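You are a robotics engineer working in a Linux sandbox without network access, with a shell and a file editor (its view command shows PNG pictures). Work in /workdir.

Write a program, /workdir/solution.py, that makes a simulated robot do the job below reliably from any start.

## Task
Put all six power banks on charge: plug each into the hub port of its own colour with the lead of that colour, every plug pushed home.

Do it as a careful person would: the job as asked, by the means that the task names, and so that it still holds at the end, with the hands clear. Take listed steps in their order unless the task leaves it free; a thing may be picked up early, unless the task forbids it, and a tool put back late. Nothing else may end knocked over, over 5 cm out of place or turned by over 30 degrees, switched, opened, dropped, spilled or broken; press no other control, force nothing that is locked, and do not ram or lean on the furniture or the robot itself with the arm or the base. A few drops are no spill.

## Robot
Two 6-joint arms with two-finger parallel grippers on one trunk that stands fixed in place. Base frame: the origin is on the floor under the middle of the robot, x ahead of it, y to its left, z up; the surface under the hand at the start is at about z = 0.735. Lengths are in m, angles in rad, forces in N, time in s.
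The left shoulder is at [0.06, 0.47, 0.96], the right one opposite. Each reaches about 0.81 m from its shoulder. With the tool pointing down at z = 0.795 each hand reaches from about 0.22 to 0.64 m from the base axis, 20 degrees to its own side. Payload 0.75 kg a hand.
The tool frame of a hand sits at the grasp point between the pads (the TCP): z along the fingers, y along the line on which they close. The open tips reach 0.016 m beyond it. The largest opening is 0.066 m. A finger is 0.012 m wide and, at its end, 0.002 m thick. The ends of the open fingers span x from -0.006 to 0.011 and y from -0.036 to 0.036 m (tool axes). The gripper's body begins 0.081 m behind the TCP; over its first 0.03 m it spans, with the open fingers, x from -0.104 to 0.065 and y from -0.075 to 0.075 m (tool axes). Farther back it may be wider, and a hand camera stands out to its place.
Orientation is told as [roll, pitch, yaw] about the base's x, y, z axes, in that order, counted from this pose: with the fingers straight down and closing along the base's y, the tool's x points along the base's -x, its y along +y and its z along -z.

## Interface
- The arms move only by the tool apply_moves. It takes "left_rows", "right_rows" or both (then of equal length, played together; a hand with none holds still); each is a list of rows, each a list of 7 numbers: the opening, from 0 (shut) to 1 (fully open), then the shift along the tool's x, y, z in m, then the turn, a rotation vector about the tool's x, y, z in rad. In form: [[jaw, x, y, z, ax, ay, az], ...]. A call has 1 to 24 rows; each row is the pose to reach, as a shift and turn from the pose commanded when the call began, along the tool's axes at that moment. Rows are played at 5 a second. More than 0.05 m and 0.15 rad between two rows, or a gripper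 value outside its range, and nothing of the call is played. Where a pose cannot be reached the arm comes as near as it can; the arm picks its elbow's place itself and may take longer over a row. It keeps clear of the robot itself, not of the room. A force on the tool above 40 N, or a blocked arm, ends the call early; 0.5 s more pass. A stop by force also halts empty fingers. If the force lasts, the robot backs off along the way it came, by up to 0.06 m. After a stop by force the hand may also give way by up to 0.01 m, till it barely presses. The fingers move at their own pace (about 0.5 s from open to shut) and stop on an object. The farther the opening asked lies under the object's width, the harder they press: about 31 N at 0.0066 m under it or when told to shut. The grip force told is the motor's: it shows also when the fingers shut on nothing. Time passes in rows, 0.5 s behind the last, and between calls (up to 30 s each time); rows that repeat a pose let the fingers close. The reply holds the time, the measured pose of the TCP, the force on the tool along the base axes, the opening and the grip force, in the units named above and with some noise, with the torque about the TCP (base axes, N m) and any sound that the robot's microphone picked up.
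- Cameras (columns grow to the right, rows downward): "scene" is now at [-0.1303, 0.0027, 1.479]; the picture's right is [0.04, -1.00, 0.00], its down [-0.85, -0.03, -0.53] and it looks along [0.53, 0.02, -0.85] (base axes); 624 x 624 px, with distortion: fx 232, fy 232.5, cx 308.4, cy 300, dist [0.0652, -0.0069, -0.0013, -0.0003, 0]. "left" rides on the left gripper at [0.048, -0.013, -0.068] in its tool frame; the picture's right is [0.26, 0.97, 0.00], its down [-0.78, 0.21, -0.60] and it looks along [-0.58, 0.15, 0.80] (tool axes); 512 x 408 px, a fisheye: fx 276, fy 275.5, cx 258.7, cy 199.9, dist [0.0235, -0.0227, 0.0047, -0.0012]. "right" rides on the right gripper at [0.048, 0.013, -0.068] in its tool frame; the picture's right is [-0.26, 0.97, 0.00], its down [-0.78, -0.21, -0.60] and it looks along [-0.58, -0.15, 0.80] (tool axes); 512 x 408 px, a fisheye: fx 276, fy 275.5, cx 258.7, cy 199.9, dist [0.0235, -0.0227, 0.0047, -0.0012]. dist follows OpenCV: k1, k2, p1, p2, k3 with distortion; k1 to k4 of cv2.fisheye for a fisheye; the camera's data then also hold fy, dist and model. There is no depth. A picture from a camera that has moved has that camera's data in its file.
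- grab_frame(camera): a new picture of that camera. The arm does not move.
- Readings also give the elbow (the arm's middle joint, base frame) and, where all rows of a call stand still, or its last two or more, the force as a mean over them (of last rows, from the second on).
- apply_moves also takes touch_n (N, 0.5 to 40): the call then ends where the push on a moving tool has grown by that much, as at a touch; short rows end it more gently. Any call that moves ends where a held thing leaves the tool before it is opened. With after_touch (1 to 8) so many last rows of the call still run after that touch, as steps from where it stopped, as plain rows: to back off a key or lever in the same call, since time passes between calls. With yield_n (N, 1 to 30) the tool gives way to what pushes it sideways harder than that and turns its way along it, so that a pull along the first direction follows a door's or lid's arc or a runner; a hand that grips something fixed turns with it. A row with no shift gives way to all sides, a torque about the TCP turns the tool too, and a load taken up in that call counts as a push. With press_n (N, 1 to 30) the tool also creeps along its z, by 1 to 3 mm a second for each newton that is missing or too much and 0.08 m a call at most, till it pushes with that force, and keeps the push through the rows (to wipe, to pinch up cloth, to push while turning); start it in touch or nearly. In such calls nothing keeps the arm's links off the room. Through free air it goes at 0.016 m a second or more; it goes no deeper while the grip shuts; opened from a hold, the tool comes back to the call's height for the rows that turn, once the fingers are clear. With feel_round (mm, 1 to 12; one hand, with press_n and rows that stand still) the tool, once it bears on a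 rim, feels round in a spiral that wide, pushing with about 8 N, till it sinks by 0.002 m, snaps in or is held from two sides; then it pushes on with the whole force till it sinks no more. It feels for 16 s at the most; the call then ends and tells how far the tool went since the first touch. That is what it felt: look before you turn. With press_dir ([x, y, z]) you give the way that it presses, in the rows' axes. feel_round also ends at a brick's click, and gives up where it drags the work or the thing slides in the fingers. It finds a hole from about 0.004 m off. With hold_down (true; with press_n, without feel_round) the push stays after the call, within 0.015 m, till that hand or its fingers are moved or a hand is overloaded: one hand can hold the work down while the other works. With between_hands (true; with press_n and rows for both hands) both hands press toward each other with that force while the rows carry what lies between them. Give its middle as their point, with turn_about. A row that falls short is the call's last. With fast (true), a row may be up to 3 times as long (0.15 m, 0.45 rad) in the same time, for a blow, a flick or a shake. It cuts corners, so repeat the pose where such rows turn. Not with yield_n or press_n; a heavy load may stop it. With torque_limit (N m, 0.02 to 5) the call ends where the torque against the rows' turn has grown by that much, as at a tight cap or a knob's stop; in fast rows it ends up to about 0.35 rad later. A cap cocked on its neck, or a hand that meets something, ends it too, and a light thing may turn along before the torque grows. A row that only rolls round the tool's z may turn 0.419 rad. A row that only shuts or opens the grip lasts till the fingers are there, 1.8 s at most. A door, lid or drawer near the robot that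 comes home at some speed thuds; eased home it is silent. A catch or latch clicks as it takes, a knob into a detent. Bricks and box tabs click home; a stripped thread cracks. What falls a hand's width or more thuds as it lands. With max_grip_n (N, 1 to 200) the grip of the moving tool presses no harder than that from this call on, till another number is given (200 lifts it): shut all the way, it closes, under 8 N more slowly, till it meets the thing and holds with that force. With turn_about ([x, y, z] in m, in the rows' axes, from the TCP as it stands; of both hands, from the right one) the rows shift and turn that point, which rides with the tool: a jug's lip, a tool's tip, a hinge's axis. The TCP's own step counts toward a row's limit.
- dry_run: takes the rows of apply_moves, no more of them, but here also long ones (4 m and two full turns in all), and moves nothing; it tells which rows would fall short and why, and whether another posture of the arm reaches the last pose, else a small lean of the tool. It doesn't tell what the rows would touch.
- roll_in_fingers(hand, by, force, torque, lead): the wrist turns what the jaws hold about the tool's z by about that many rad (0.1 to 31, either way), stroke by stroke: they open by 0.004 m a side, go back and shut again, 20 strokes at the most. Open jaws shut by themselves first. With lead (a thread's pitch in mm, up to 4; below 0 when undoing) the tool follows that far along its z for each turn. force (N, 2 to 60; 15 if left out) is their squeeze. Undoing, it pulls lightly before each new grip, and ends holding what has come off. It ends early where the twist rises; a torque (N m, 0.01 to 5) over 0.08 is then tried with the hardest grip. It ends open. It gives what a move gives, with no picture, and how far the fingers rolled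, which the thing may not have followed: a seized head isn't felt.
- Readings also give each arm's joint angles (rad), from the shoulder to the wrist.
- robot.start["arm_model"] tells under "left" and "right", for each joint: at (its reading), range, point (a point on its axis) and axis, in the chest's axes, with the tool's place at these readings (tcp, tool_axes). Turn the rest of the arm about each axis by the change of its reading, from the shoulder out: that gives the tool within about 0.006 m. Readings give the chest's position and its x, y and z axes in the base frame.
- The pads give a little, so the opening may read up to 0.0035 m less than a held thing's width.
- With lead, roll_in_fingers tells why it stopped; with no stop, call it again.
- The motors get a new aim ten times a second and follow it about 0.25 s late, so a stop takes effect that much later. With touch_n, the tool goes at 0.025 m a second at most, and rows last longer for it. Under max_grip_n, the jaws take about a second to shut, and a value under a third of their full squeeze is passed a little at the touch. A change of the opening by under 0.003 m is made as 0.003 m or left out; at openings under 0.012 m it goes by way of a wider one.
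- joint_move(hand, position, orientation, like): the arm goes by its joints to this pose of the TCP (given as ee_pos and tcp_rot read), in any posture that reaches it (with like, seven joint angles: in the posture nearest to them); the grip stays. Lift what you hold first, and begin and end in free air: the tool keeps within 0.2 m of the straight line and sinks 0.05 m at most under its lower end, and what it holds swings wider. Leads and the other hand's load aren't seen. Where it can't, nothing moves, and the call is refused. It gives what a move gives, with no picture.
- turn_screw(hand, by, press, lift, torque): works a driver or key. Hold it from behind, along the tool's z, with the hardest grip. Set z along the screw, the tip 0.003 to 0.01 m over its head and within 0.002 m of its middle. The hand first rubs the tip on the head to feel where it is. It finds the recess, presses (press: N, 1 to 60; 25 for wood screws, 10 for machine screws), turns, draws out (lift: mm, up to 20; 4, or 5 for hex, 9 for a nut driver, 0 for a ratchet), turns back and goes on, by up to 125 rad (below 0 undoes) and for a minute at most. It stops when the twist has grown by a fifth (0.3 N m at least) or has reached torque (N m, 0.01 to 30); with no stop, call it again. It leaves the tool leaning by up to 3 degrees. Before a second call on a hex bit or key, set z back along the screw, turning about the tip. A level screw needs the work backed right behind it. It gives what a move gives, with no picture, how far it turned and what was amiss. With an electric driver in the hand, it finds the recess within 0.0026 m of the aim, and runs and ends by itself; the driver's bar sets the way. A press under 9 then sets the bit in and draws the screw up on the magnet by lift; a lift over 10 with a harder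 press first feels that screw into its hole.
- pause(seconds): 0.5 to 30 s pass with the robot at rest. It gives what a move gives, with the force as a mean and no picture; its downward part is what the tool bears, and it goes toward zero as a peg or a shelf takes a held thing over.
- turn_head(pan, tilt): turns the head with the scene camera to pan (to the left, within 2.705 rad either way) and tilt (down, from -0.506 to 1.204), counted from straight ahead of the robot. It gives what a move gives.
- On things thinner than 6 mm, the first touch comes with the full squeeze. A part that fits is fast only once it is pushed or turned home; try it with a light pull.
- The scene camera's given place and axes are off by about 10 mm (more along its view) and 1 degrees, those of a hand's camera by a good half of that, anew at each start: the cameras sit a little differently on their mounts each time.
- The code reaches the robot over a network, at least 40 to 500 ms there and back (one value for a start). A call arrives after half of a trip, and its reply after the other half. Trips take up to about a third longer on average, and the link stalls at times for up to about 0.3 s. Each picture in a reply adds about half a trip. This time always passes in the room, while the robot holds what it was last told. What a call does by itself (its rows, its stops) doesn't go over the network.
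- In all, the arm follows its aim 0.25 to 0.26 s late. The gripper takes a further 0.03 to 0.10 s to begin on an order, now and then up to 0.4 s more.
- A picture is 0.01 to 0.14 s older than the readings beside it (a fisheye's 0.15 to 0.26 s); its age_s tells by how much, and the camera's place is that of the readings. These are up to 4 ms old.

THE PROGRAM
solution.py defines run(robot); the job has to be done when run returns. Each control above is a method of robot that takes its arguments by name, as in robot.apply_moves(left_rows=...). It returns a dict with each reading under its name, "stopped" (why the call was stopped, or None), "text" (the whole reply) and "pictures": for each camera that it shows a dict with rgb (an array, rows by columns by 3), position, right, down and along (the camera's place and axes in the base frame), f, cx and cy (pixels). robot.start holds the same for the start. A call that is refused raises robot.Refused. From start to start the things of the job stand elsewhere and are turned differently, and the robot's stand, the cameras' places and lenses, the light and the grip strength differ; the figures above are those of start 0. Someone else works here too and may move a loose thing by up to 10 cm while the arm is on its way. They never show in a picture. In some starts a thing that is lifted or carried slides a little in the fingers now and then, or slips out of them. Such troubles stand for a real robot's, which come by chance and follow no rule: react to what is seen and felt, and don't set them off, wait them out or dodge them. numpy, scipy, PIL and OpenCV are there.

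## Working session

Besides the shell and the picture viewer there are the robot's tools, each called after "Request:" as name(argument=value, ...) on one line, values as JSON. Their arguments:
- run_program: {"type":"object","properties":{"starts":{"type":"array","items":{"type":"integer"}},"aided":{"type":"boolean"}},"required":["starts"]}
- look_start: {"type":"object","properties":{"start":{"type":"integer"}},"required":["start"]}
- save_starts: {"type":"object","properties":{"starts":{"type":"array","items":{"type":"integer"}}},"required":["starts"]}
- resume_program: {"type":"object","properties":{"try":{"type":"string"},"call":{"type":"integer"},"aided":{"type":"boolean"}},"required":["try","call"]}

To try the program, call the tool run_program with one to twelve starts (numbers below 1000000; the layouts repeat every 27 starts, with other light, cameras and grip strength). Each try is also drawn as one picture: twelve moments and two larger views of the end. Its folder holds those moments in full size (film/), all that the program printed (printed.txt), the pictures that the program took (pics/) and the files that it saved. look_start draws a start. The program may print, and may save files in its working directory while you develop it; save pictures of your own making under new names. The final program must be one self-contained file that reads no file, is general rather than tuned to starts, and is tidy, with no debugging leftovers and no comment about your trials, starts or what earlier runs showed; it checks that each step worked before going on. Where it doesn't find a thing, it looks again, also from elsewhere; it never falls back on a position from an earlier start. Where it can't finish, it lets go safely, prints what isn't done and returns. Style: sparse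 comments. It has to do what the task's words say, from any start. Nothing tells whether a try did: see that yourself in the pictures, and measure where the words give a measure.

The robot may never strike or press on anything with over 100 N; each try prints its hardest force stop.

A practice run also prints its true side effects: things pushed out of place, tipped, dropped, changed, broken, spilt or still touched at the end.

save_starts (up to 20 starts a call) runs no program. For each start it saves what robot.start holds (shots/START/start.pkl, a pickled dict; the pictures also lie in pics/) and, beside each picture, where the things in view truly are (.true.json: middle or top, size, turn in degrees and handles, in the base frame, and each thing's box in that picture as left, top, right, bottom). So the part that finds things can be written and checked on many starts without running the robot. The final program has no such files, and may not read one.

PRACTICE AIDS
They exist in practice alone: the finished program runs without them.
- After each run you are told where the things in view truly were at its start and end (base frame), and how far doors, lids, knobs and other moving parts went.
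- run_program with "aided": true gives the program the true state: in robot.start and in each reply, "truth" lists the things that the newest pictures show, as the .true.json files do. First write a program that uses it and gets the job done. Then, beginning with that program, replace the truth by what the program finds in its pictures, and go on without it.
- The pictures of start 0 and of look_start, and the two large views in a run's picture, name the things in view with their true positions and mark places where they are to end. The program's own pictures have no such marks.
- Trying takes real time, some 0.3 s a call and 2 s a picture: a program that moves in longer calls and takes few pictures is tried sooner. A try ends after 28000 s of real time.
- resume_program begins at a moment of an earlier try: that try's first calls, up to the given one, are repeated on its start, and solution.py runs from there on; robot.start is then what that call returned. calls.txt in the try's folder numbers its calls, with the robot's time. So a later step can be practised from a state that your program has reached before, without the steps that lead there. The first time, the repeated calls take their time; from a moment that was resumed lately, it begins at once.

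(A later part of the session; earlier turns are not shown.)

```bash
cd /workdir; ls; wc -l src/*.py; cat x_hair.py; for s in 8 26; do echo == $s; cat runs/028_start$s/printed.txt | cut -c1-220 | head -80; done
```

```text
an1.py
an10.py
an11.py
an12.py
an13.py
an2.py
an3.py
an4.py
an5.py
an6.py
an7.py
an8.py
an9.py
ba0.py
ba1.py
ba2.py
ba3.py
ba4.py
build.py
cam.py
colstat.py
dev.py
ed.py
edge0.py
exp1.py
exp2.py
exp3.py
exp4.py
exp5.py
exp6.py
fing0.py
fing1.py
fing2.py
kin.py
lay.py
lib0.py
lint.py
mont.py
pics
plat.py
res.py
runs
shots
solution.py
src
start0
summ.py
t_cord.py
t_cord2.py
t_cord3.py
t_f.py
t_hold.py
t_hub.py
t_lay.py
t_mask.py
t_near.py
t_ov.py
t_ov2.py
t_ov3.py
t_ov4.py
t_ov5.py
t_pl.py
t_plan.py
t_port.py
t_port2.py
t_post.py
t_side.py
t_st.py
t_w.py
t_w2.py
t_w3.py
t_w4.py
t_w5.py
tmp
v1.py
w0.py
x_hair.py
xlib.py
  178 src/a_base.py
  137 src/b_fit.py
   64 src/b_hand.py
   88 src/c_station.py
  138 src/c_tplug.py
   54 src/c_ucord.py
  195 src/d_arm.py
   40 src/e_room.py
  195 src/f_plan.py
  715 src/g_job.py
    8 src/h_run.py
 1812 total
def scene(job): job.robot.grab_frame(camera='scene')
def ferry(job,colour,yoff,yaw):
    self=job
    keys=[(colour,0),(colour,1)]; self.locate(keys)
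    A,B=(self.seen[k].pose for k in keys)
    spot=put(A,-0.09*EX)[:2]
    pics=[self.view(spot+shift,0.17,'cord') for shift in ((-0.04,0.03),(-0.07,-0.03))]
    line=follow_cord(pics,colour,[boot_end(A,0)],[-A[:3,0]],CORD,self.edge)
    print('line',len(line),norm(line[-1]-boot_end(B,1)),(line[::5]*1e3).round())
    mid=(boot_end(A,0)+boot_end(B,1))/2
    i=np.linalg.norm(line-mid,axis=1).argmax(); ahead=(mid-line[i])*(1,1,0); ahead/=norm(ahead)
    print('bend',i,line[i]*1e3,ahead)
    tips=np.r_[line[i,:2],max(line[i,2]-0.01,TABLE-0.002)]
    F=flat(*tips,np.arctan2(ahead[1],ahead[0]))
    S=self.station
    goal=S@flat(-0.045,PORT_Y[colour]+yoff,0,yaw)@pose((-0.16,0,0.004))
    best=None
    for arm in self.arms:
        for turn in (np.pi/2,-np.pi/2):
            for lean in (0,0.3,-0.3):
              for tilt in (0,0.3,-0.3):
                H=pose(R=rot((0,lean,0)))@upright((0,0,0),turn,tilt)@pose(-TIP*EZ)
                way=[F@H,moved(F@H,0.22*EZ),moved(goal@H,0.22*EZ),goal@H]
                c=arm.strain(trace([way[0]]+way,0.03,0.1)).max()+0.3*abs(lean)+0.2*abs(tilt)+(clearance([way[0],way[-1]],0.02,self.room()).min()<0.006)*5
                if best is None or c<best[0]: best=(c,arm,H,turn,lean,tilt)
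    c,arm,H,*rest=best; print('plan',c,arm.hand,rest)
    if c>1.2: return
    G=F@H
    self.travel(arm,moved(G,0.03*EZ),0.03)
    pic=shot(arm,'hover'); shifts=np.arange(-0.02,0.0201,0.001)
    grid=np.array([(a,b,0) for a in shifts for b in shifts])
    shown=pic.lookup(cv2.GaussianBlur(pic.maps[colour],(0,0),3),pic.pixels(line[max(i-8,0):i+9]+grid[:,None])).mean(1)
    k=(shown-3*np.linalg.norm(grid,axis=1)).argmax(); print('shift',grid[k]*1e3,shown[k])
    G=moved(G,grid[k])
    arm.settle(moved(G,0.015*EZ),0.002,0.008,jaw=0.02); arm.settle(G,0.005,step=0.005); arm.open_to(0)
    print('width',arm.width); shot(arm,'gripped')
    arm.move(moved(G,0.1*EZ+0.03*ahead),moved(G,0.22*EZ+0.06*ahead),step=0.015); shot(arm,'lifted'); scene(job)
    over=goal@pose((0.13,0,0.22))@H
    arm.move(over,step=0.02,rest=3); shot(arm,'over'); scene(job)
    arm.move(goal@pose((0.11,0,0.15))@H,step=0.01); scene(job)
    arm.move(goal@pose((0.04,0,0.08))@H,goal@pose((0.0,0,0.03))@H,goal@H,step=0.01); scene(job)
    arm.open_to(0.014); arm.move(arm.tool@pose(-0.035*EZ),step=0.012)
    spot=put(goal,0.14*EX)[:2]; self.fresh-=set(keys); self.glance(spot-(0.05,0),0.17,{colour})
    for k in keys:
        if k in self.fresh: print('LAID',name(k),show(inv(goal)@self.seen[k].pose))
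def run(robot):
    job=JOB[0]=Job(Rec(robot))
    try:
        job.set_up()
        for colour,yoff,yaw in ((3,-0.02,0),(2,0.06,-0.0),(4,-0.05,0.3)):
            job.attempt(ferry,job,colour,yoff,yaw)
        job.finish()
    except Exception: traceback.print_exc(file=__import__('sys').stdout)
    finally:
        pickle.dump(SHOTS,open('shots.pkl','wb')); print(' '*2300)
== 8
mount left [ 47.8 -22.4 -62.3] [-31.3 -23.9  72.7] 1.00
mount right [ 49.3  12.6 -68.8] [-25.8 -33.6 101.3] 0.99
[17]station left 0.99 251 [481.4  42.7 733.1] [ 1.8 -1.5  0.1] [0.1 0.  0.1 0.1 0.  0. ]
[20]station right 1.00 288 [484.9  41.4 738.4] [ 3.5  3.1 -1.3] [ 0.  -0.1  0.1 -0.   0.  -0.2]
S [484.2  38.7 735. ] [0.  0.  2.3] edge 0.300 [(array([ 0. , -2. , -1.8]), array([-1.8,  1.5,  2.2])), (array([-0. ,  2. ,  1.4]), array([-3.4, -3.2,  3.5]))]
[23]   saw wide red plug 0.87 [610.4 420.3] 0
   saw narrow red plug 0.89 [607.8 379.7] 0
   saw wide yellow plug 0.99 [402.9 270.4] -20
   saw narrow yellow plug 0.99 [389.4 232.6] -20
   saw narrow yellow plug 0.48 [305.5 320. ] 5
[25]   saw wide red plug 0.83 [593.2 427.7] 0
   saw narrow red plug 0.31 [597.4 386.1] -10
   saw wide green plug 0.97 [452.5 512. ] 5
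   saw narrow green plug 0.97 [454.7 471.8] 5
[27]   saw wide red plug 0.71 [601.2 427.7] 0
   saw narrow red plug 0.92 [598.7 387.1] -5
[29]   saw narrow red plug 0.27 [596.6 432.9] 85
[31]   saw wide red plug 0.98 [604.2 426.7] 0
   saw narrow red plug 0.99 [602.8 386.3] 0
[34]   saw narrow blue plug 0.43 [ 508.4 -271.9] 0
   saw narrow blue plug 0.35 [ 386.5 -365.7] -155
   saw wide white plug 0.83 [ 485.8 -192.3] 0
   saw narrow white plug 0.80 [ 485.8 -232.3] 0
   saw narrow white plug 0.37 [ 290.6 -343.3] 40
   saw wide white plug 0.37 [ 267.  -352.7] 75
[36]   saw wide pink plug 0.84 [ 542.3 -363.5] 20
   saw narrow pink plug 0.86 [ 555.  -403.2] 20
[38]   saw wide blue plug 0.98 [ 510.9 -252.3] 25
   saw narrow blue plug 0.98 [ 526.6 -290.2] 25
[40]   saw wide blue plug 0.99 [ 507.  -258.6] 20
   saw narrow blue plug 0.99 [ 522.1 -296.2] 20
[42][44]line 3 0.040307876317966014 [[ 479. -269.  741.]]
bend 2 [ 470.1 -273.6  743. ] [ 0.6 -0.8 -0. ]
plan 0.15 right [1.5707963267948966, 0.3, 0.3]
[46]shift [19.  6.  0.] 0.9952083
width 0.0
[52][54][57][66][69]   saw wide green plug 0.99 [453.1 510.8] 5
   saw narrow green plug 1.00 [455.5 471. ] 5
[71][73]line 51 0.025449397610557794 [[426. 510. 737.]
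 [401. 508. 738.]
 [376. 509. 739.]
 [351. 512. 738.]
 [327. 508. 738.]
 [307. 494. 737.]
 [306. 470. 737.]
 [325. 456. 737.]
 [349. 459. 737.]
 [374. 465. 737.]
 [398. 469. 737.]]
bend 29 [303.7 474.4 737. ] [1.  0.1 0. ]
plan 0.06 left [-1.5707963267948966, 0, -0.3]
[75]shift [ 6. -7.  0.] 0.5574552
width 0.0019
[81][83][86][96]   saw wide green plug 0.99 [425.6 151.6] -5
   saw narrow green plug 0.99 [417.8 104.3] 0
LAID wide green plug [150.9  13.    0. ] [ 0.   0.  -7.3]
LAID narrow green plug [141.2 -34.1   0. ] [ 0.   0.  -2.3]
[99]   saw wide pink plug 0.97 [ 533.9 -364.7] 20
   saw narrow pink plug 0.97 [ 547. -403.] 20
[101][103]line 51 0.006443168383352543 [[ 498. -377.  737.]
 [ 474. -384.  737.]
 [ 450. -388.  738.]
 [ 426. -396.  737.]
 [ 406. -411.  737.]
 [ 402. -434.  737.]
 [ 420. -450.  737.]
 [ 444. -449.  737.]
 [ 466. -437.  737.]
 [ 488. -426.  737.]
 [ 512. -418.  737.]]
bend 25 [ 401.9 -433.8  737.1] [0.9 0.3 0. ]
plan 0.0 right [1.5707963267948966, 0, 0]
[105]shift [-10.  -2.   0.] 0.83215135
width 0.0024
[111][113][116][126]   saw wide pink plug 0.97 [412.3 -66.6] 20
   saw narrow pink plug 0.97 [ 442.9 -119.3] 20
LAID wide pink plug [135.5  25.8   0. ] [0.  0.  0.5]
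LAID narrow pink plug [146.7 -34.1   0. ] [0.  0.  0.5]
                                                                                                                                                                                                                            
== 26
mount left [ 46.  -19.  -69.4] [-30.9 -23.8  71.8] 1.00
mount right [ 52.   15.5 -75.2] [-25.8 -33.7 100.2] 0.99
[17]station left 1.00 265 [447.   17.8 734. ] [  1.   -1.4 -12.2] [0.1 0.  0.  0.1 0.  0. ]
[20]station right 0.98 296 [455.   10.5 732.6] [ -2.3  -1.1 -11.5] [ 0.   0.   0.   0.   0.2 -0.1]
S [449.9  17.2 735. ] [  0.    0.  -10.1] edge 0.311 [(array([ 0.2,  0.8, -1.1]), array([-0.9,  1.4,  2.1])), (array([-0.2, -0.8, -1. ]), array([2.3, 0.9, 1.4]))]
[23]   saw narrow red plug 0.83 [588.2 358.1] -20
   saw narrow red plug 0.18 [587.6 375.8] -125
   saw wide yellow plug 0.93 [434.3 274.9] 5
   saw narrow yellow plug 0.98 [435.9 234.3] 5
   saw wide green plug 0.64 [526.3 329.5] 5
   saw narrow green plug 0.94 [528.9 289.3] 5
[25]   saw wide red plug 0.79 [599.7 409.8] -20
   saw narrow red plug 0.82 [585.  373.7] -20
[27]   saw wide red plug 0.75 [603.9 405.6] -20
   saw narrow red plug 0.90 [590.  369.1] -20
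   saw wide green plug 0.91 [529.5 340.1] 5
   saw narrow green plug 0.92 [532.5 302.3] 5
[29][31]   saw wide red plug 0.99 [602.7 399.4] -20
   saw narrow red plug 0.91 [588.6 361.1] -20
[34]   saw wide blue plug 0.77 [ 630.9 -307.8] -10
   saw narrow blue plug 0.76 [ 624.7 -346.9] -10
   saw wide white plug 0.84 [ 375.  -194.4] 40
   saw narrow white plug 0.86 [ 401.1 -225.3] 40
   saw narrow white plug 0.48 [ 308.3 -319.5] -15
[36]   saw narrow blue plug 0.72 [ 595.5 -338.2] -5
   saw wide pink plug 0.92 [ 529.9 -382.9] 5
   saw narrow pink plug 0.97 [ 532.9 -421.7] 5
[38]   saw wide blue plug 0.86 [ 608.3 -300.6] -5
   saw narrow blue plug 0.82 [ 602.1 -339.8] -5
[40]   saw wide blue plug 0.96 [ 616.2 -304.8] -5
   saw narrow blue plug 0.95 [ 611.2 -344.2] -5
[42][44]line 25 0.11840494781905188 [[ 590. -304.  738.]
 [ 566. -297.  737.]
 [ 542. -292.  737.]
 [ 517. -286.  737.]
 [ 493. -285.  738.]]
bend 24 [ 473.3 -288.7  740.1] [ 1.  -0.3 -0. ]
plan 0.15 right [1.5707963267948966, 0.3, 0.3]
[46]shift [2. 5. 0.] 0.66093975
width 0.0
[52][54][57][67][70]   saw wide green plug 0.99 [527.8 336.9] 5
   saw narrow green plug 0.99 [530.8 297.7] 5
[72][74]line 51 0.02536195229711422 [[498. 330. 738.]
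 [474. 325. 739.]
 [450. 331. 737.]
 [426. 336. 737.]
 [402. 334. 737.]
 [381. 321. 739.]
 [381. 298. 737.]
 [401. 284. 737.]
 [425. 284. 737.]
 [450. 286. 737.]
 [475. 287. 737.]]
bend 28 [376.2 307.  738.1] [1.  0.1 0. ]
plan 0.0 left [1.5707963267948966, 0, 0]
[76]shift [-1.  8.  0.] 0.5857895
width 0.0018
[81][83][86][96]   saw wide green plug 0.98 [417.7 152.8] -5
   saw narrow green plug 0.98 [406.1  91. ] -5
LAID wide green plug [149.   23.7   0. ] [0.  0.  4.9]
LAID narrow green plug [148.3 -39.2   0. ] [0.  0.  4.9]
[99]   saw wide pink plug 0.97 [ 536.4 -386.7] 5
   saw narrow pink plug 0.99 [ 539.8 -425.5] 5
[101][103]line 51 0.028060726833389043 [[ 509. -387.  737.]
 [ 484. -388.  740.]
 [ 460. -388.  743.]
 [ 435. -387.  744.]
 [ 410. -391.  745.]
 [ 389. -403.  743.]
 [ 390. -427.  737.]
 [ 408. -443.  737.]
 [ 432. -440.  737.]
 [ 456. -433.  737.]
 [ 480. -428.  738.]]
bend 28 [ 387.1 -417.   737.8] [1.  0.1 0. ]
plan 0.09 right [1.5707963267948966, 0.3, 0]
[105]shift [4. 3. 0.] 0.5461208
width 0.0026
[111][113][116][126]   saw wide pink plug 0.93 [367.5 -51.2] 10
   saw narrow pink plug 0.96 [384.9 -93.9] 15
```

```bash
cd /workdir; cat src/a_base.py src/b_fit.py src/b_hand.py
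```

```text
"""Puts six power banks on charge: each lead's wide plug into the hub, its narrow plug into the bank."""
from collections import Counter, namedtuple
from contextlib import contextmanager
from itertools import product

import cv2
import numpy as np
from scipy.ndimage import gaussian_filter1d, map_coordinates
from scipy.spatial.transform import Rotation

MM = 0.001
DEG = np.pi / 180
TABLE = 0.735
COLOURS = ("red", "yellow", "green", "blue", "pink", "white")
WHITE = 5
DOWN = np.diag([-1.0, 1.0, -1.0])
EX, EY, EZ = np.eye(3)


# ---------------------------------------------------------------- geometry

def pose(p=(0, 0, 0), R=None):
    T = np.eye(4)
    T[:3, 3] = p
    if R is not None:
        T[:3, :3] = R
    return T


def rot(v):
    return cv2.Rodrigues(np.array(v, float))[0]


def rotvec(R):
    return Rotation.from_matrix(R[:3, :3]).as_rotvec()


def inv(T):
    return pose(-T[:3, :3].T @ T[:3, 3], T[:3, :3].T)


def put(T, X):
    return np.asarray(X, float) @ T[:3, :3].T + T[:3, 3]


def twist(x):
    return pose(x[:3], rot(x[3:6]))


def untwist(T):
    return np.r_[T[:3, 3], rotvec(T)]


def flat(x, y, z, yaw):
    return pose((x, y, z), rot((0, 0, yaw)))


def heading(T):
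    return np.arctan2(T[1, 0], T[0, 0])


def corners(lo, hi):
    return np.array([(x, y, z) for x in (lo[0], hi[0]) for y in (lo[1], hi[1]) for z in (lo[2], hi[2])])


def wrap(a):
    return (a + np.pi) % (2 * np.pi) - np.pi


def norm(v):
    return float(np.linalg.norm(v))


def ramp(v, lo, hi):
    return np.clip((v - lo) / (hi - lo), 0, 1)


# ---------------------------------------------------------------- pictures

class Picture:
    def __init__(self, data):
        self.rgb = np.asarray(data["rgb"]).astype(np.float32)
        self.h, self.w = self.rgb.shape[:2]
        self.f = np.array([data["f"], data.get("fy", data["f"])])
        self.c = np.array([data["cx"], data["cy"]])
        self.k = np.r_[np.asarray(data.get("dist", ()), float), np.zeros(5)][:5]
        self.fisheye = data.get("model") == "fisheye"
        u, _, v = np.linalg.svd(np.array([data["right"], data["down"], data["along"]], float).T)
        self.told = pose(data["position"], u @ v)
        self.cam = self.told
        self.hidden = np.zeros((self.h, self.w), bool)
        self._maps = None

    def project(self, X):
        """Pixels of points given in the camera's axes."""
        k = self.k
        if self.fisheye:
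            r = np.hypot(X[..., 0], X[..., 1]) + 1e-12
            t = np.arctan2(r, X[..., 2])
            s = np.minimum(t * t, 2.0)
            xy = X[..., :2] * (t * (1 + s * (k[0] + s * (k[1] + s * (k[2] + s * k[3])))) / r)[..., None]
        else:
            z = np.maximum(X[..., 2], 1e-3)
            a, b = X[..., 0] / z, X[..., 1] / z
            s = np.minimum(a * a + b * b, 5.0)
            g = 1 + s * (k[0] + s * (k[1] + s * k[4]))
            xy = np.stack([a * g + 2 * k[2] * a * b + k[3] * (s + 2 * a * a),
                           b * g + k[2] * (s + 2 * b * b) + 2 * k[3] * a * b], -1)
        return xy * self.f + self.c

    def rays(self, uv):
        """Directions in the base frame that the pixels of a fisheye look along."""
        xy = (np.asarray(uv, float) - self.c) / self.f
        r = np.linalg.norm(xy, axis=-1, keepdims=True) + 1e-12
        t, k = r, self.k
        for _ in range(5):
            s = t * t
            t = r / (1 + s * (k[0] + s * (k[1] + s * (k[2] + s * k[3]))))
        return np.concatenate([xy / r * np.sin(t), np.cos(t)], -1) @ self.cam[:3, :3].T

    def pixels(self, X):
        return self.project(put(inv(self.cam), X))

    def inside(self, uv, margin=2):
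        ok = (uv > margin).all(-1) & (uv[..., 0] < self.w - 1 - margin) & (uv[..., 1] < self.h - 1 - margin)
        if self.fisheye:
            ok &= np.linalg.norm(uv - self.c, axis=-1) < 0.555 * self.w - margin
        return ok

    def lookup(self, image, uv):
        u = np.clip(np.rint(uv[..., 0]).astype(int), 0, self.w - 1)
        v = np.clip(np.rint(uv[..., 1]).astype(int), 0, self.h - 1)
        return image[..., v, u]

    def outline(self, corners, grow=0):
        """The pixels that a convex body covers."""
        t = np.linspace(0, 1, 9)[:, None, None, None]
        P = put(inv(self.cam), (corners[:, None] * t + corners[None] * (1 - t)).reshape(-1, 3))
        mask = np.zeros((self.h, self.w), np.uint8)
        P = P[P[:, 2] > 0.002]
        if len(P):
            cv2.fillConvexPoly(mask, cv2.convexHull(np.rint(8 * self.project(P)).astype(np.int32)), 1, shift=3)
        return cv2.dilate(mask, cv2.getStructuringElement(cv2.MORPH_ELLIPSE, (2 * grow + 1,) * 2)) > 0

    def sees(self, uv, margin=2):
        return self.inside(uv, margin) & ~self.lookup(self.hidden, uv)

    @property
    def maps(self):
        """How much each pixel looks like each colour, judged against the table's wood."""
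        if self._maps is None:
            rgb = cv2.GaussianBlur(self.rgb, (0, 0), 0.7)
            log = np.log(rgb + 8)
            a, b = log[..., 0] - log[..., 1], log[..., 2] - log[..., 1]
            wood = (a > 0.02) & (a < 0.3) & (b < -0.08) & (b > -0.4) & (rgb[..., 1] > 110)
            if wood.sum() > 200:
                wood &= rgb[..., 1] >= np.percentile(rgb[..., 1][wood], 40)
                a0, b0, blue = np.median(a[wood]), np.median(b[wood]), np.median(rgb[..., 2][wood])
            else:
                a0, b0, blue = 0.14, -0.21, 150.0
            a, b = a - a0, b - b0
            hue, strength = np.degrees(np.arctan2(b, a)), np.hypot(a, b)
            lit = ramp(rgb.max(-1), 35, 55)
            maps = [ramp(abs((hue - mid + 180) % 360 - 180), half + 8, half) * ramp(strength, lo, 1.6 * lo) * lit
                    for mid, half, lo in ((3, 14, 0.3), (-90, 20, 0.28), (-155, 20, 0.25), (123, 17, 0.36), (48, 18, 0.2))]
            table = ((abs(a) < 0.1) & (b < 0.06) & (b > -0.15) & (rgb[..., 2] > 0.3 * blue)).astype(np.float32)
            shade = (cv2.blur(table * rgb[..., 2], (41, 41)) + 0.1 * blue) / (cv2.blur(table, (41, 41)) + 0.1)
            fringe = cv2.dilate(maps[COLOURS.index("blue")], np.ones((5, 5)))
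            maps.append(ramp(b, 0.09, 0.15) * ramp(strength, 0.5, 0.4) * ramp(a, 0.08, 0.02)
                        * ramp(rgb[..., 2] / np.minimum(shade, blue), 0.62, 0.87) * (1 - fringe))
            self._maps = np.array(maps, np.float32)
        return self._maps

    def from_above(self, image, xs, ys, z):
        """The image as it falls on a level plane; rows follow x and columns y."""
        X, Y = np.meshgrid(xs, ys, indexing="ij")
        uv = self.pixels(np.stack([X, Y, np.full_like(X, z)], -1)).astype(np.float32)
        return cv2.remap(image, uv[..., 0], uv[..., 1], cv2.INTER_LINEAR), self.sees(uv)


# ---------------------------------------------------------------- fitting models to pictures

class Edges:
    """Points on a model's edges: place, way along, way out, and the colour mix that drops outward (zero: any)."""

    def __init__(self):
        self.rows = []

    def add(self, a, b, count, out, tint=(0, 0, 0), group=0, part=0):
        a, b = np.asarray(a, float), np.asarray(b, float)
        rows = np.tile([*a, *((b - a) / norm(b - a)), *out, *tint, group, part], (count, 1))
        rows[:, :3] += np.outer((np.arange(count) + 0.5) / count, b - a)
        self.rows.append(rows)

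    def add_box(self, eye, lo, hi, radius, spacing, tint, group, part=0, lit=False):
        """The outline of a box with rounded edges; if `lit`, only its top face shows the tint."""
        lo, hi = np.add(lo, radius), np.subtract(hi, radius)
        for k, along in enumerate(np.eye(3)):
            i, j = (k + 1) % 3, (k + 2) % 3
            for a, b in ((-1, -1), (-1, 1), (1, -1), (1, 1)):
                p, corner = lo.copy(), np.zeros(3)
                p[i], p[j], corner[i], corner[j] = (hi if a > 0 else lo)[i], (hi if b > 0 else lo)[j], a, b
                ray = eye - p
                facing = corner * ray > radius
                out = np.zeros(3)
                out[i], out[j] = -ray[j], ray[i]
                out /= norm(out)
                ends, count = np.array([p, p + (hi[k] - lo[k]) * along]), max(2, round((hi[k] - lo[k]) / spacing))
                if facing.sum() == 1:
                    out *= np.sign(out @ corner)
                    if not lit or facing[2] and corner[2] > 0:
                        self.add(*ends + radius * out, count, out, tint, group, part)
                    elif abs(out) @ (~facing * (hi - lo)) > 0.003:
                        self.add(*ends + radius * out, count, out, (0, 0, 0), group, part)
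                elif lit and facing.sum() == 2 and corner[2] > 0:
                    self.add(*ends + radius * corner / 2 ** 0.5, count, -out * np.sign(out[2]), tint, group, part)

    def array(self):
        return np.vstack([np.zeros((0, 14))] + self.rows)


def find_edges(pic, uv, normal, tint, reach):
    s = np.arange(-reach - 2, reach + 2.01, 0.5)
    q = (uv[:, None] + s[None, :, None] * normal[:, None]).astype(np.float32)
    slope = -2 * gaussian_filter1d(cv2.remap(pic.rgb, q[..., 0], q[..., 1], cv2.INTER_CUBIC), 1.3, axis=1, order=1, mode="nearest")
    f = np.where(tint.any(1)[:, None], (slope * tint[:, None]).sum(-1), np.linalg.norm(slope, axis=-1) / 1.5)
    a, b, c = f[:, 3:-5], f[:, 4:-4], f[:, 5:-3]
    rank = np.where((b >= a) & (b > c), np.maximum(b, 0) ** 0.7 * np.exp(-0.6 * (s[4:-4] / reach) ** 2), 0)
    i, k = np.arange(len(uv)), rank.argmax(1)
    a, b, c = a[i, k], b[i, k], c[i, k]
    found = rank[i, k] > 0
    return s[k + 4] + found * 0.25 * (a - c) / np.minimum(a - 2 * b + c, -1e-6), found * ramp(b, 2.0, 8.0)


class Fit:
    """Moves a model from the pose X, by a twist about `pivot` with the spread `sigma`, till its edges lie on the pictures'.

    views: (picture, camera pose, function giving the visible edges for the model's pose in the camera).
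    slack: (part, direction, spread) for parts that may shift by themselves.  Each group of edges may grow a little.
    """

    def __init__(self, views, X, pivot, sigma, reaches, start=None, slack=(), groups=0, grow=0.3):
        n = 6 + len(slack)
        sigma = np.r_[sigma, [s[2] for s in slack], [grow] * groups]
        x = np.zeros(len(sigma))
        if start is not None:
            x[:6] = untwist(inv(pivot) @ start @ inv(X) @ pivot)
        placed = lambda x: pivot @ twist(x) @ inv(pivot) @ X
        self.share, self.count = 0.0, 0
        self.good, self.used = np.zeros(0, bool), np.zeros((0, 14))
        for reach in reaches:
            J, r, w, used = [], [], [], []
            for pic, cam, edges_of in views:
                M = inv(cam) @ placed(x)
                E = edges_of(M)
                ways = np.array([np.outer(E[:, 13] == part, way) for part, way, _ in slack]).reshape(len(slack), len(E), 3)
                P = put(M, E[:, :3] + np.tensordot(x[6:n], ways, 1))
                seen = pic.sees(pic.project(P), 3)
                if not seen.any():
                    continue
                E, P, ways = E[seen], P[seen], ways[:, seen]
                uv = pic.project(P)
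                D = np.stack([(pic.project(P + 1e-5 * e) - uv) / 1e-5 for e in np.eye(3)], -1)
                t = np.einsum("nij,nj->ni", D, E[:, 3:6] @ M[:3, :3].T)
                normal = t[:, ::-1] * (1, -1) / np.linalg.norm(t, axis=1, keepdims=True)
                g = np.einsum("ni,nij->nj", normal, D)
                side = np.where((g * (E[:, 6:9] @ M[:3, :3].T)).sum(1) < 0, -1.0, 1.0)[:, None]
                normal, g = normal * side, g * side
                grown = E[:, 12:13] == np.arange(1, groups + 1)
                shift, weight = find_edges(pic, uv + normal * (grown @ x[n:])[:, None], normal, E[:, 9:12], reach)
                F = inv(cam) @ pivot
                arm = P - put(F, x[:3])
                J.append(np.hstack([g @ F[:3, :3], np.cross(arm, g) @ F[:3, :3], np.einsum("knj,nj->nk", ways, g @ M[:3, :3]), grown]))
                r.append(shift), w.append(weight), used.append(E)
            if not J:
                break
            J, r, w, self.used = np.vstack(J), np.concatenate(r), np.concatenate(w), np.vstack(used)
            step, scale = np.zeros(len(x)), max(0.3 * reach, 0.4)
            for k in range(8):
                W = w / (1 + ((r - J @ step) / (scale * (1 + 3 * 0.4 ** k))) ** 2) ** 2 / (1.5 * scale) ** 2
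                H = J.T @ (W[:, None] * J) + np.diag(sigma ** -2.0)
                step = np.linalg.solve(H, J.T @ (W * r) - x / sigma ** 2)
            x = x + step
            self.left = r - J @ step
            self.good = (abs(self.left) < 0.8) & (w > 0.3)
            self.count, self.share = int(self.good.sum()), float(self.good.mean())
        self.x, self.pose = x, placed(x)
        self.slack, self.merit = x[6:n], self.count - 0.5 * (len(self.good) - self.count) - 0.5 * norm(x / sigma) ** 2


def twists(x):
    T = np.tile(np.eye(4), (len(x), 1, 1))
    T[:, :3, :3], T[:, :3, 3] = Rotation.from_rotvec(x[:, 3:]).as_matrix(), x[:, :3]
    return T


def search(score, X, pivot, sigma, stages, tries=1200):
    """The pose near X that scores best: a seeded random search that narrows in stages."""
    rng = np.random.default_rng(1)
    x = rng.normal(size=(4 * tries, 6)) * sigma
    x[0] = 0
    for k, stage in enumerate(stages):
        T = pivot @ twists(x) @ (inv(pivot) @ X)
        value = score(T, stage) - 0.002 * ((x / sigma) ** 2).sum(1)
        top = np.argsort(-value)[:tries // 20]
        best = T[top[0]], value[top[0]]
        elite = x[top]
        jitter = (elite[rng.integers(len(top), size=tries)] - elite[rng.integers(len(top), size=tries)]) * rng.uniform(0, 0.7, (tries, 1))
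        x = elite[(len(top) * rng.random(tries) ** 2).astype(int)] + jitter + rng.normal(size=(tries, 6)) * sigma * 0.2 * 0.7 ** k
        x[:len(top)] = elite
    return best


def put_all(T, X):
    return np.einsum("kij,nj->kni", T[:, :3, :3], X, optimize=True) + T[:, None, :3, 3]


# ---------------------------------------------------------------- the fingers as their own camera sees them

TIP = 0.016


def finger_corner(width, side, which, z):
    """A point at height z on a long edge of a finger, in the tool's axes."""
    d = TIP - z
    x = -0.0049 - 0.36 * d if which.startswith("front") else 0.0049 + 0.2 * d
    out = 0.0017 + 0.443 * d if which.endswith("out") else 0.1 * d
    return np.array([x, side * (width / 2 + out), z])


def finger_edges(width, M):
    E, dark = Edges(), (-0.33, -0.33, -0.33)
    for side in (1, -1):
        at = lambda which, z: finger_corner(width, side, which, z)
        if side * inv(M)[1, 3] < width / 2 - 0.003:
            E.add(at("front", 0.014), at("front", -0.035), 25, -EX, dark, 1)
            E.add(at("front", TIP) + 0.0015 * EX, at("back", TIP) - 0.0015 * EX, 8, EZ, dark, 1)
        E.add(at("back out", 0.014), at("back out", -0.022), 20, (1, side, 0), dark, 1)
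    return E.array()


def finger_shadow(pic, mount, width, grow, sides=(1, -1)):
    """The pixels that the fingers cover."""
    mask = np.zeros((pic.h, pic.w), np.uint8)
    profile = ((-0.02, -0.026), (0.013, -0.026), (0.02, -0.033), (0.024, -0.042), (0.023, -0.05), (0.016, -0.06), (-0.033, -0.062))
    for side in sides:
        blade = [finger_corner(width, side, w, z) for w in ("front", "back", "back out", "front out") for z in (TIP, -0.03)]
        root = [(x, side * (width / 2 + out), z) for x, z in profile for out in (0.1 * (TIP - z), 0.028)]
        for corners in (np.array(blade), np.array(root)):
            t = np.linspace(0, 1, 21)[:, None, None, None]
            P = put(inv(mount), (corners[:, None] * t + corners[None] * (1 - t)).reshape(-1, 3))
            shown = (P[:, 2] > 0.002) & (np.linalg.norm(P, axis=1) > 0.03)
            outline = cv2.convexHull(np.rint(8 * pic.project(P[shown])).astype(np.int32))
            cv2.fillConvexPoly(mask, outline, 1, shift=3)
    return cv2.dilate(mask, cv2.getStructuringElement(cv2.MORPH_ELLIPSE, (2 * grow + 1,) * 2)) > 0


def fit_mount(shots, told):
    """The camera's true pose in the tool's axes, from pictures of the fingers at several openings."""
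    probes = []
    for pic, width in shots:
        dark = ramp(pic.rgb.max(-1), 110, 80).astype(np.float32)
        within, beside = [], []
        for side in (1, -1):
            for z in (0.014, 0.01, 0.005, 0, -0.008, -0.016, -0.024):
                f, b, c = (finger_corner(width, side, w, z) for w in ("front", "back", "back out"))
                within += [f + 0.001 * EX, b, 0.9 * c + 0.1 * b]
                beside += [f - (0.002, side * 0.002, 0), c + (0.002, side * 0.003, 0)]
            beside += [(x, side * width / 2, 0.0205) for x in (-0.005, 0, 0.005)]
        probes.append((pic, {k: cv2.GaussianBlur(dark, (0, 0), k) for k in (8, 4, 2)}, np.array(within), np.array(beside)))

    def score(T, k):
        return sum(pic.lookup(dark[k], pic.project(put_all(T, a))).mean(1) - pic.lookup(dark[k], pic.project(put_all(T, b))).mean(1)
                   for pic, dark, a, b in probes)

    sigma = np.r_[[0.009] * 3, [0.011] * 3]
    rough, _ = search(score, inv(told), pose(), sigma, (8, 8, 4, 4, 2, 2), 600)
    views = [(pic, pose(), lambda M, w=width: finger_edges(w, M)) for pic, width in shots]
    return Fit(views, inv(told), pose(), sigma, (8, 5, 3, 2, 1.5), start=rough, groups=1, grow=0.2)
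```

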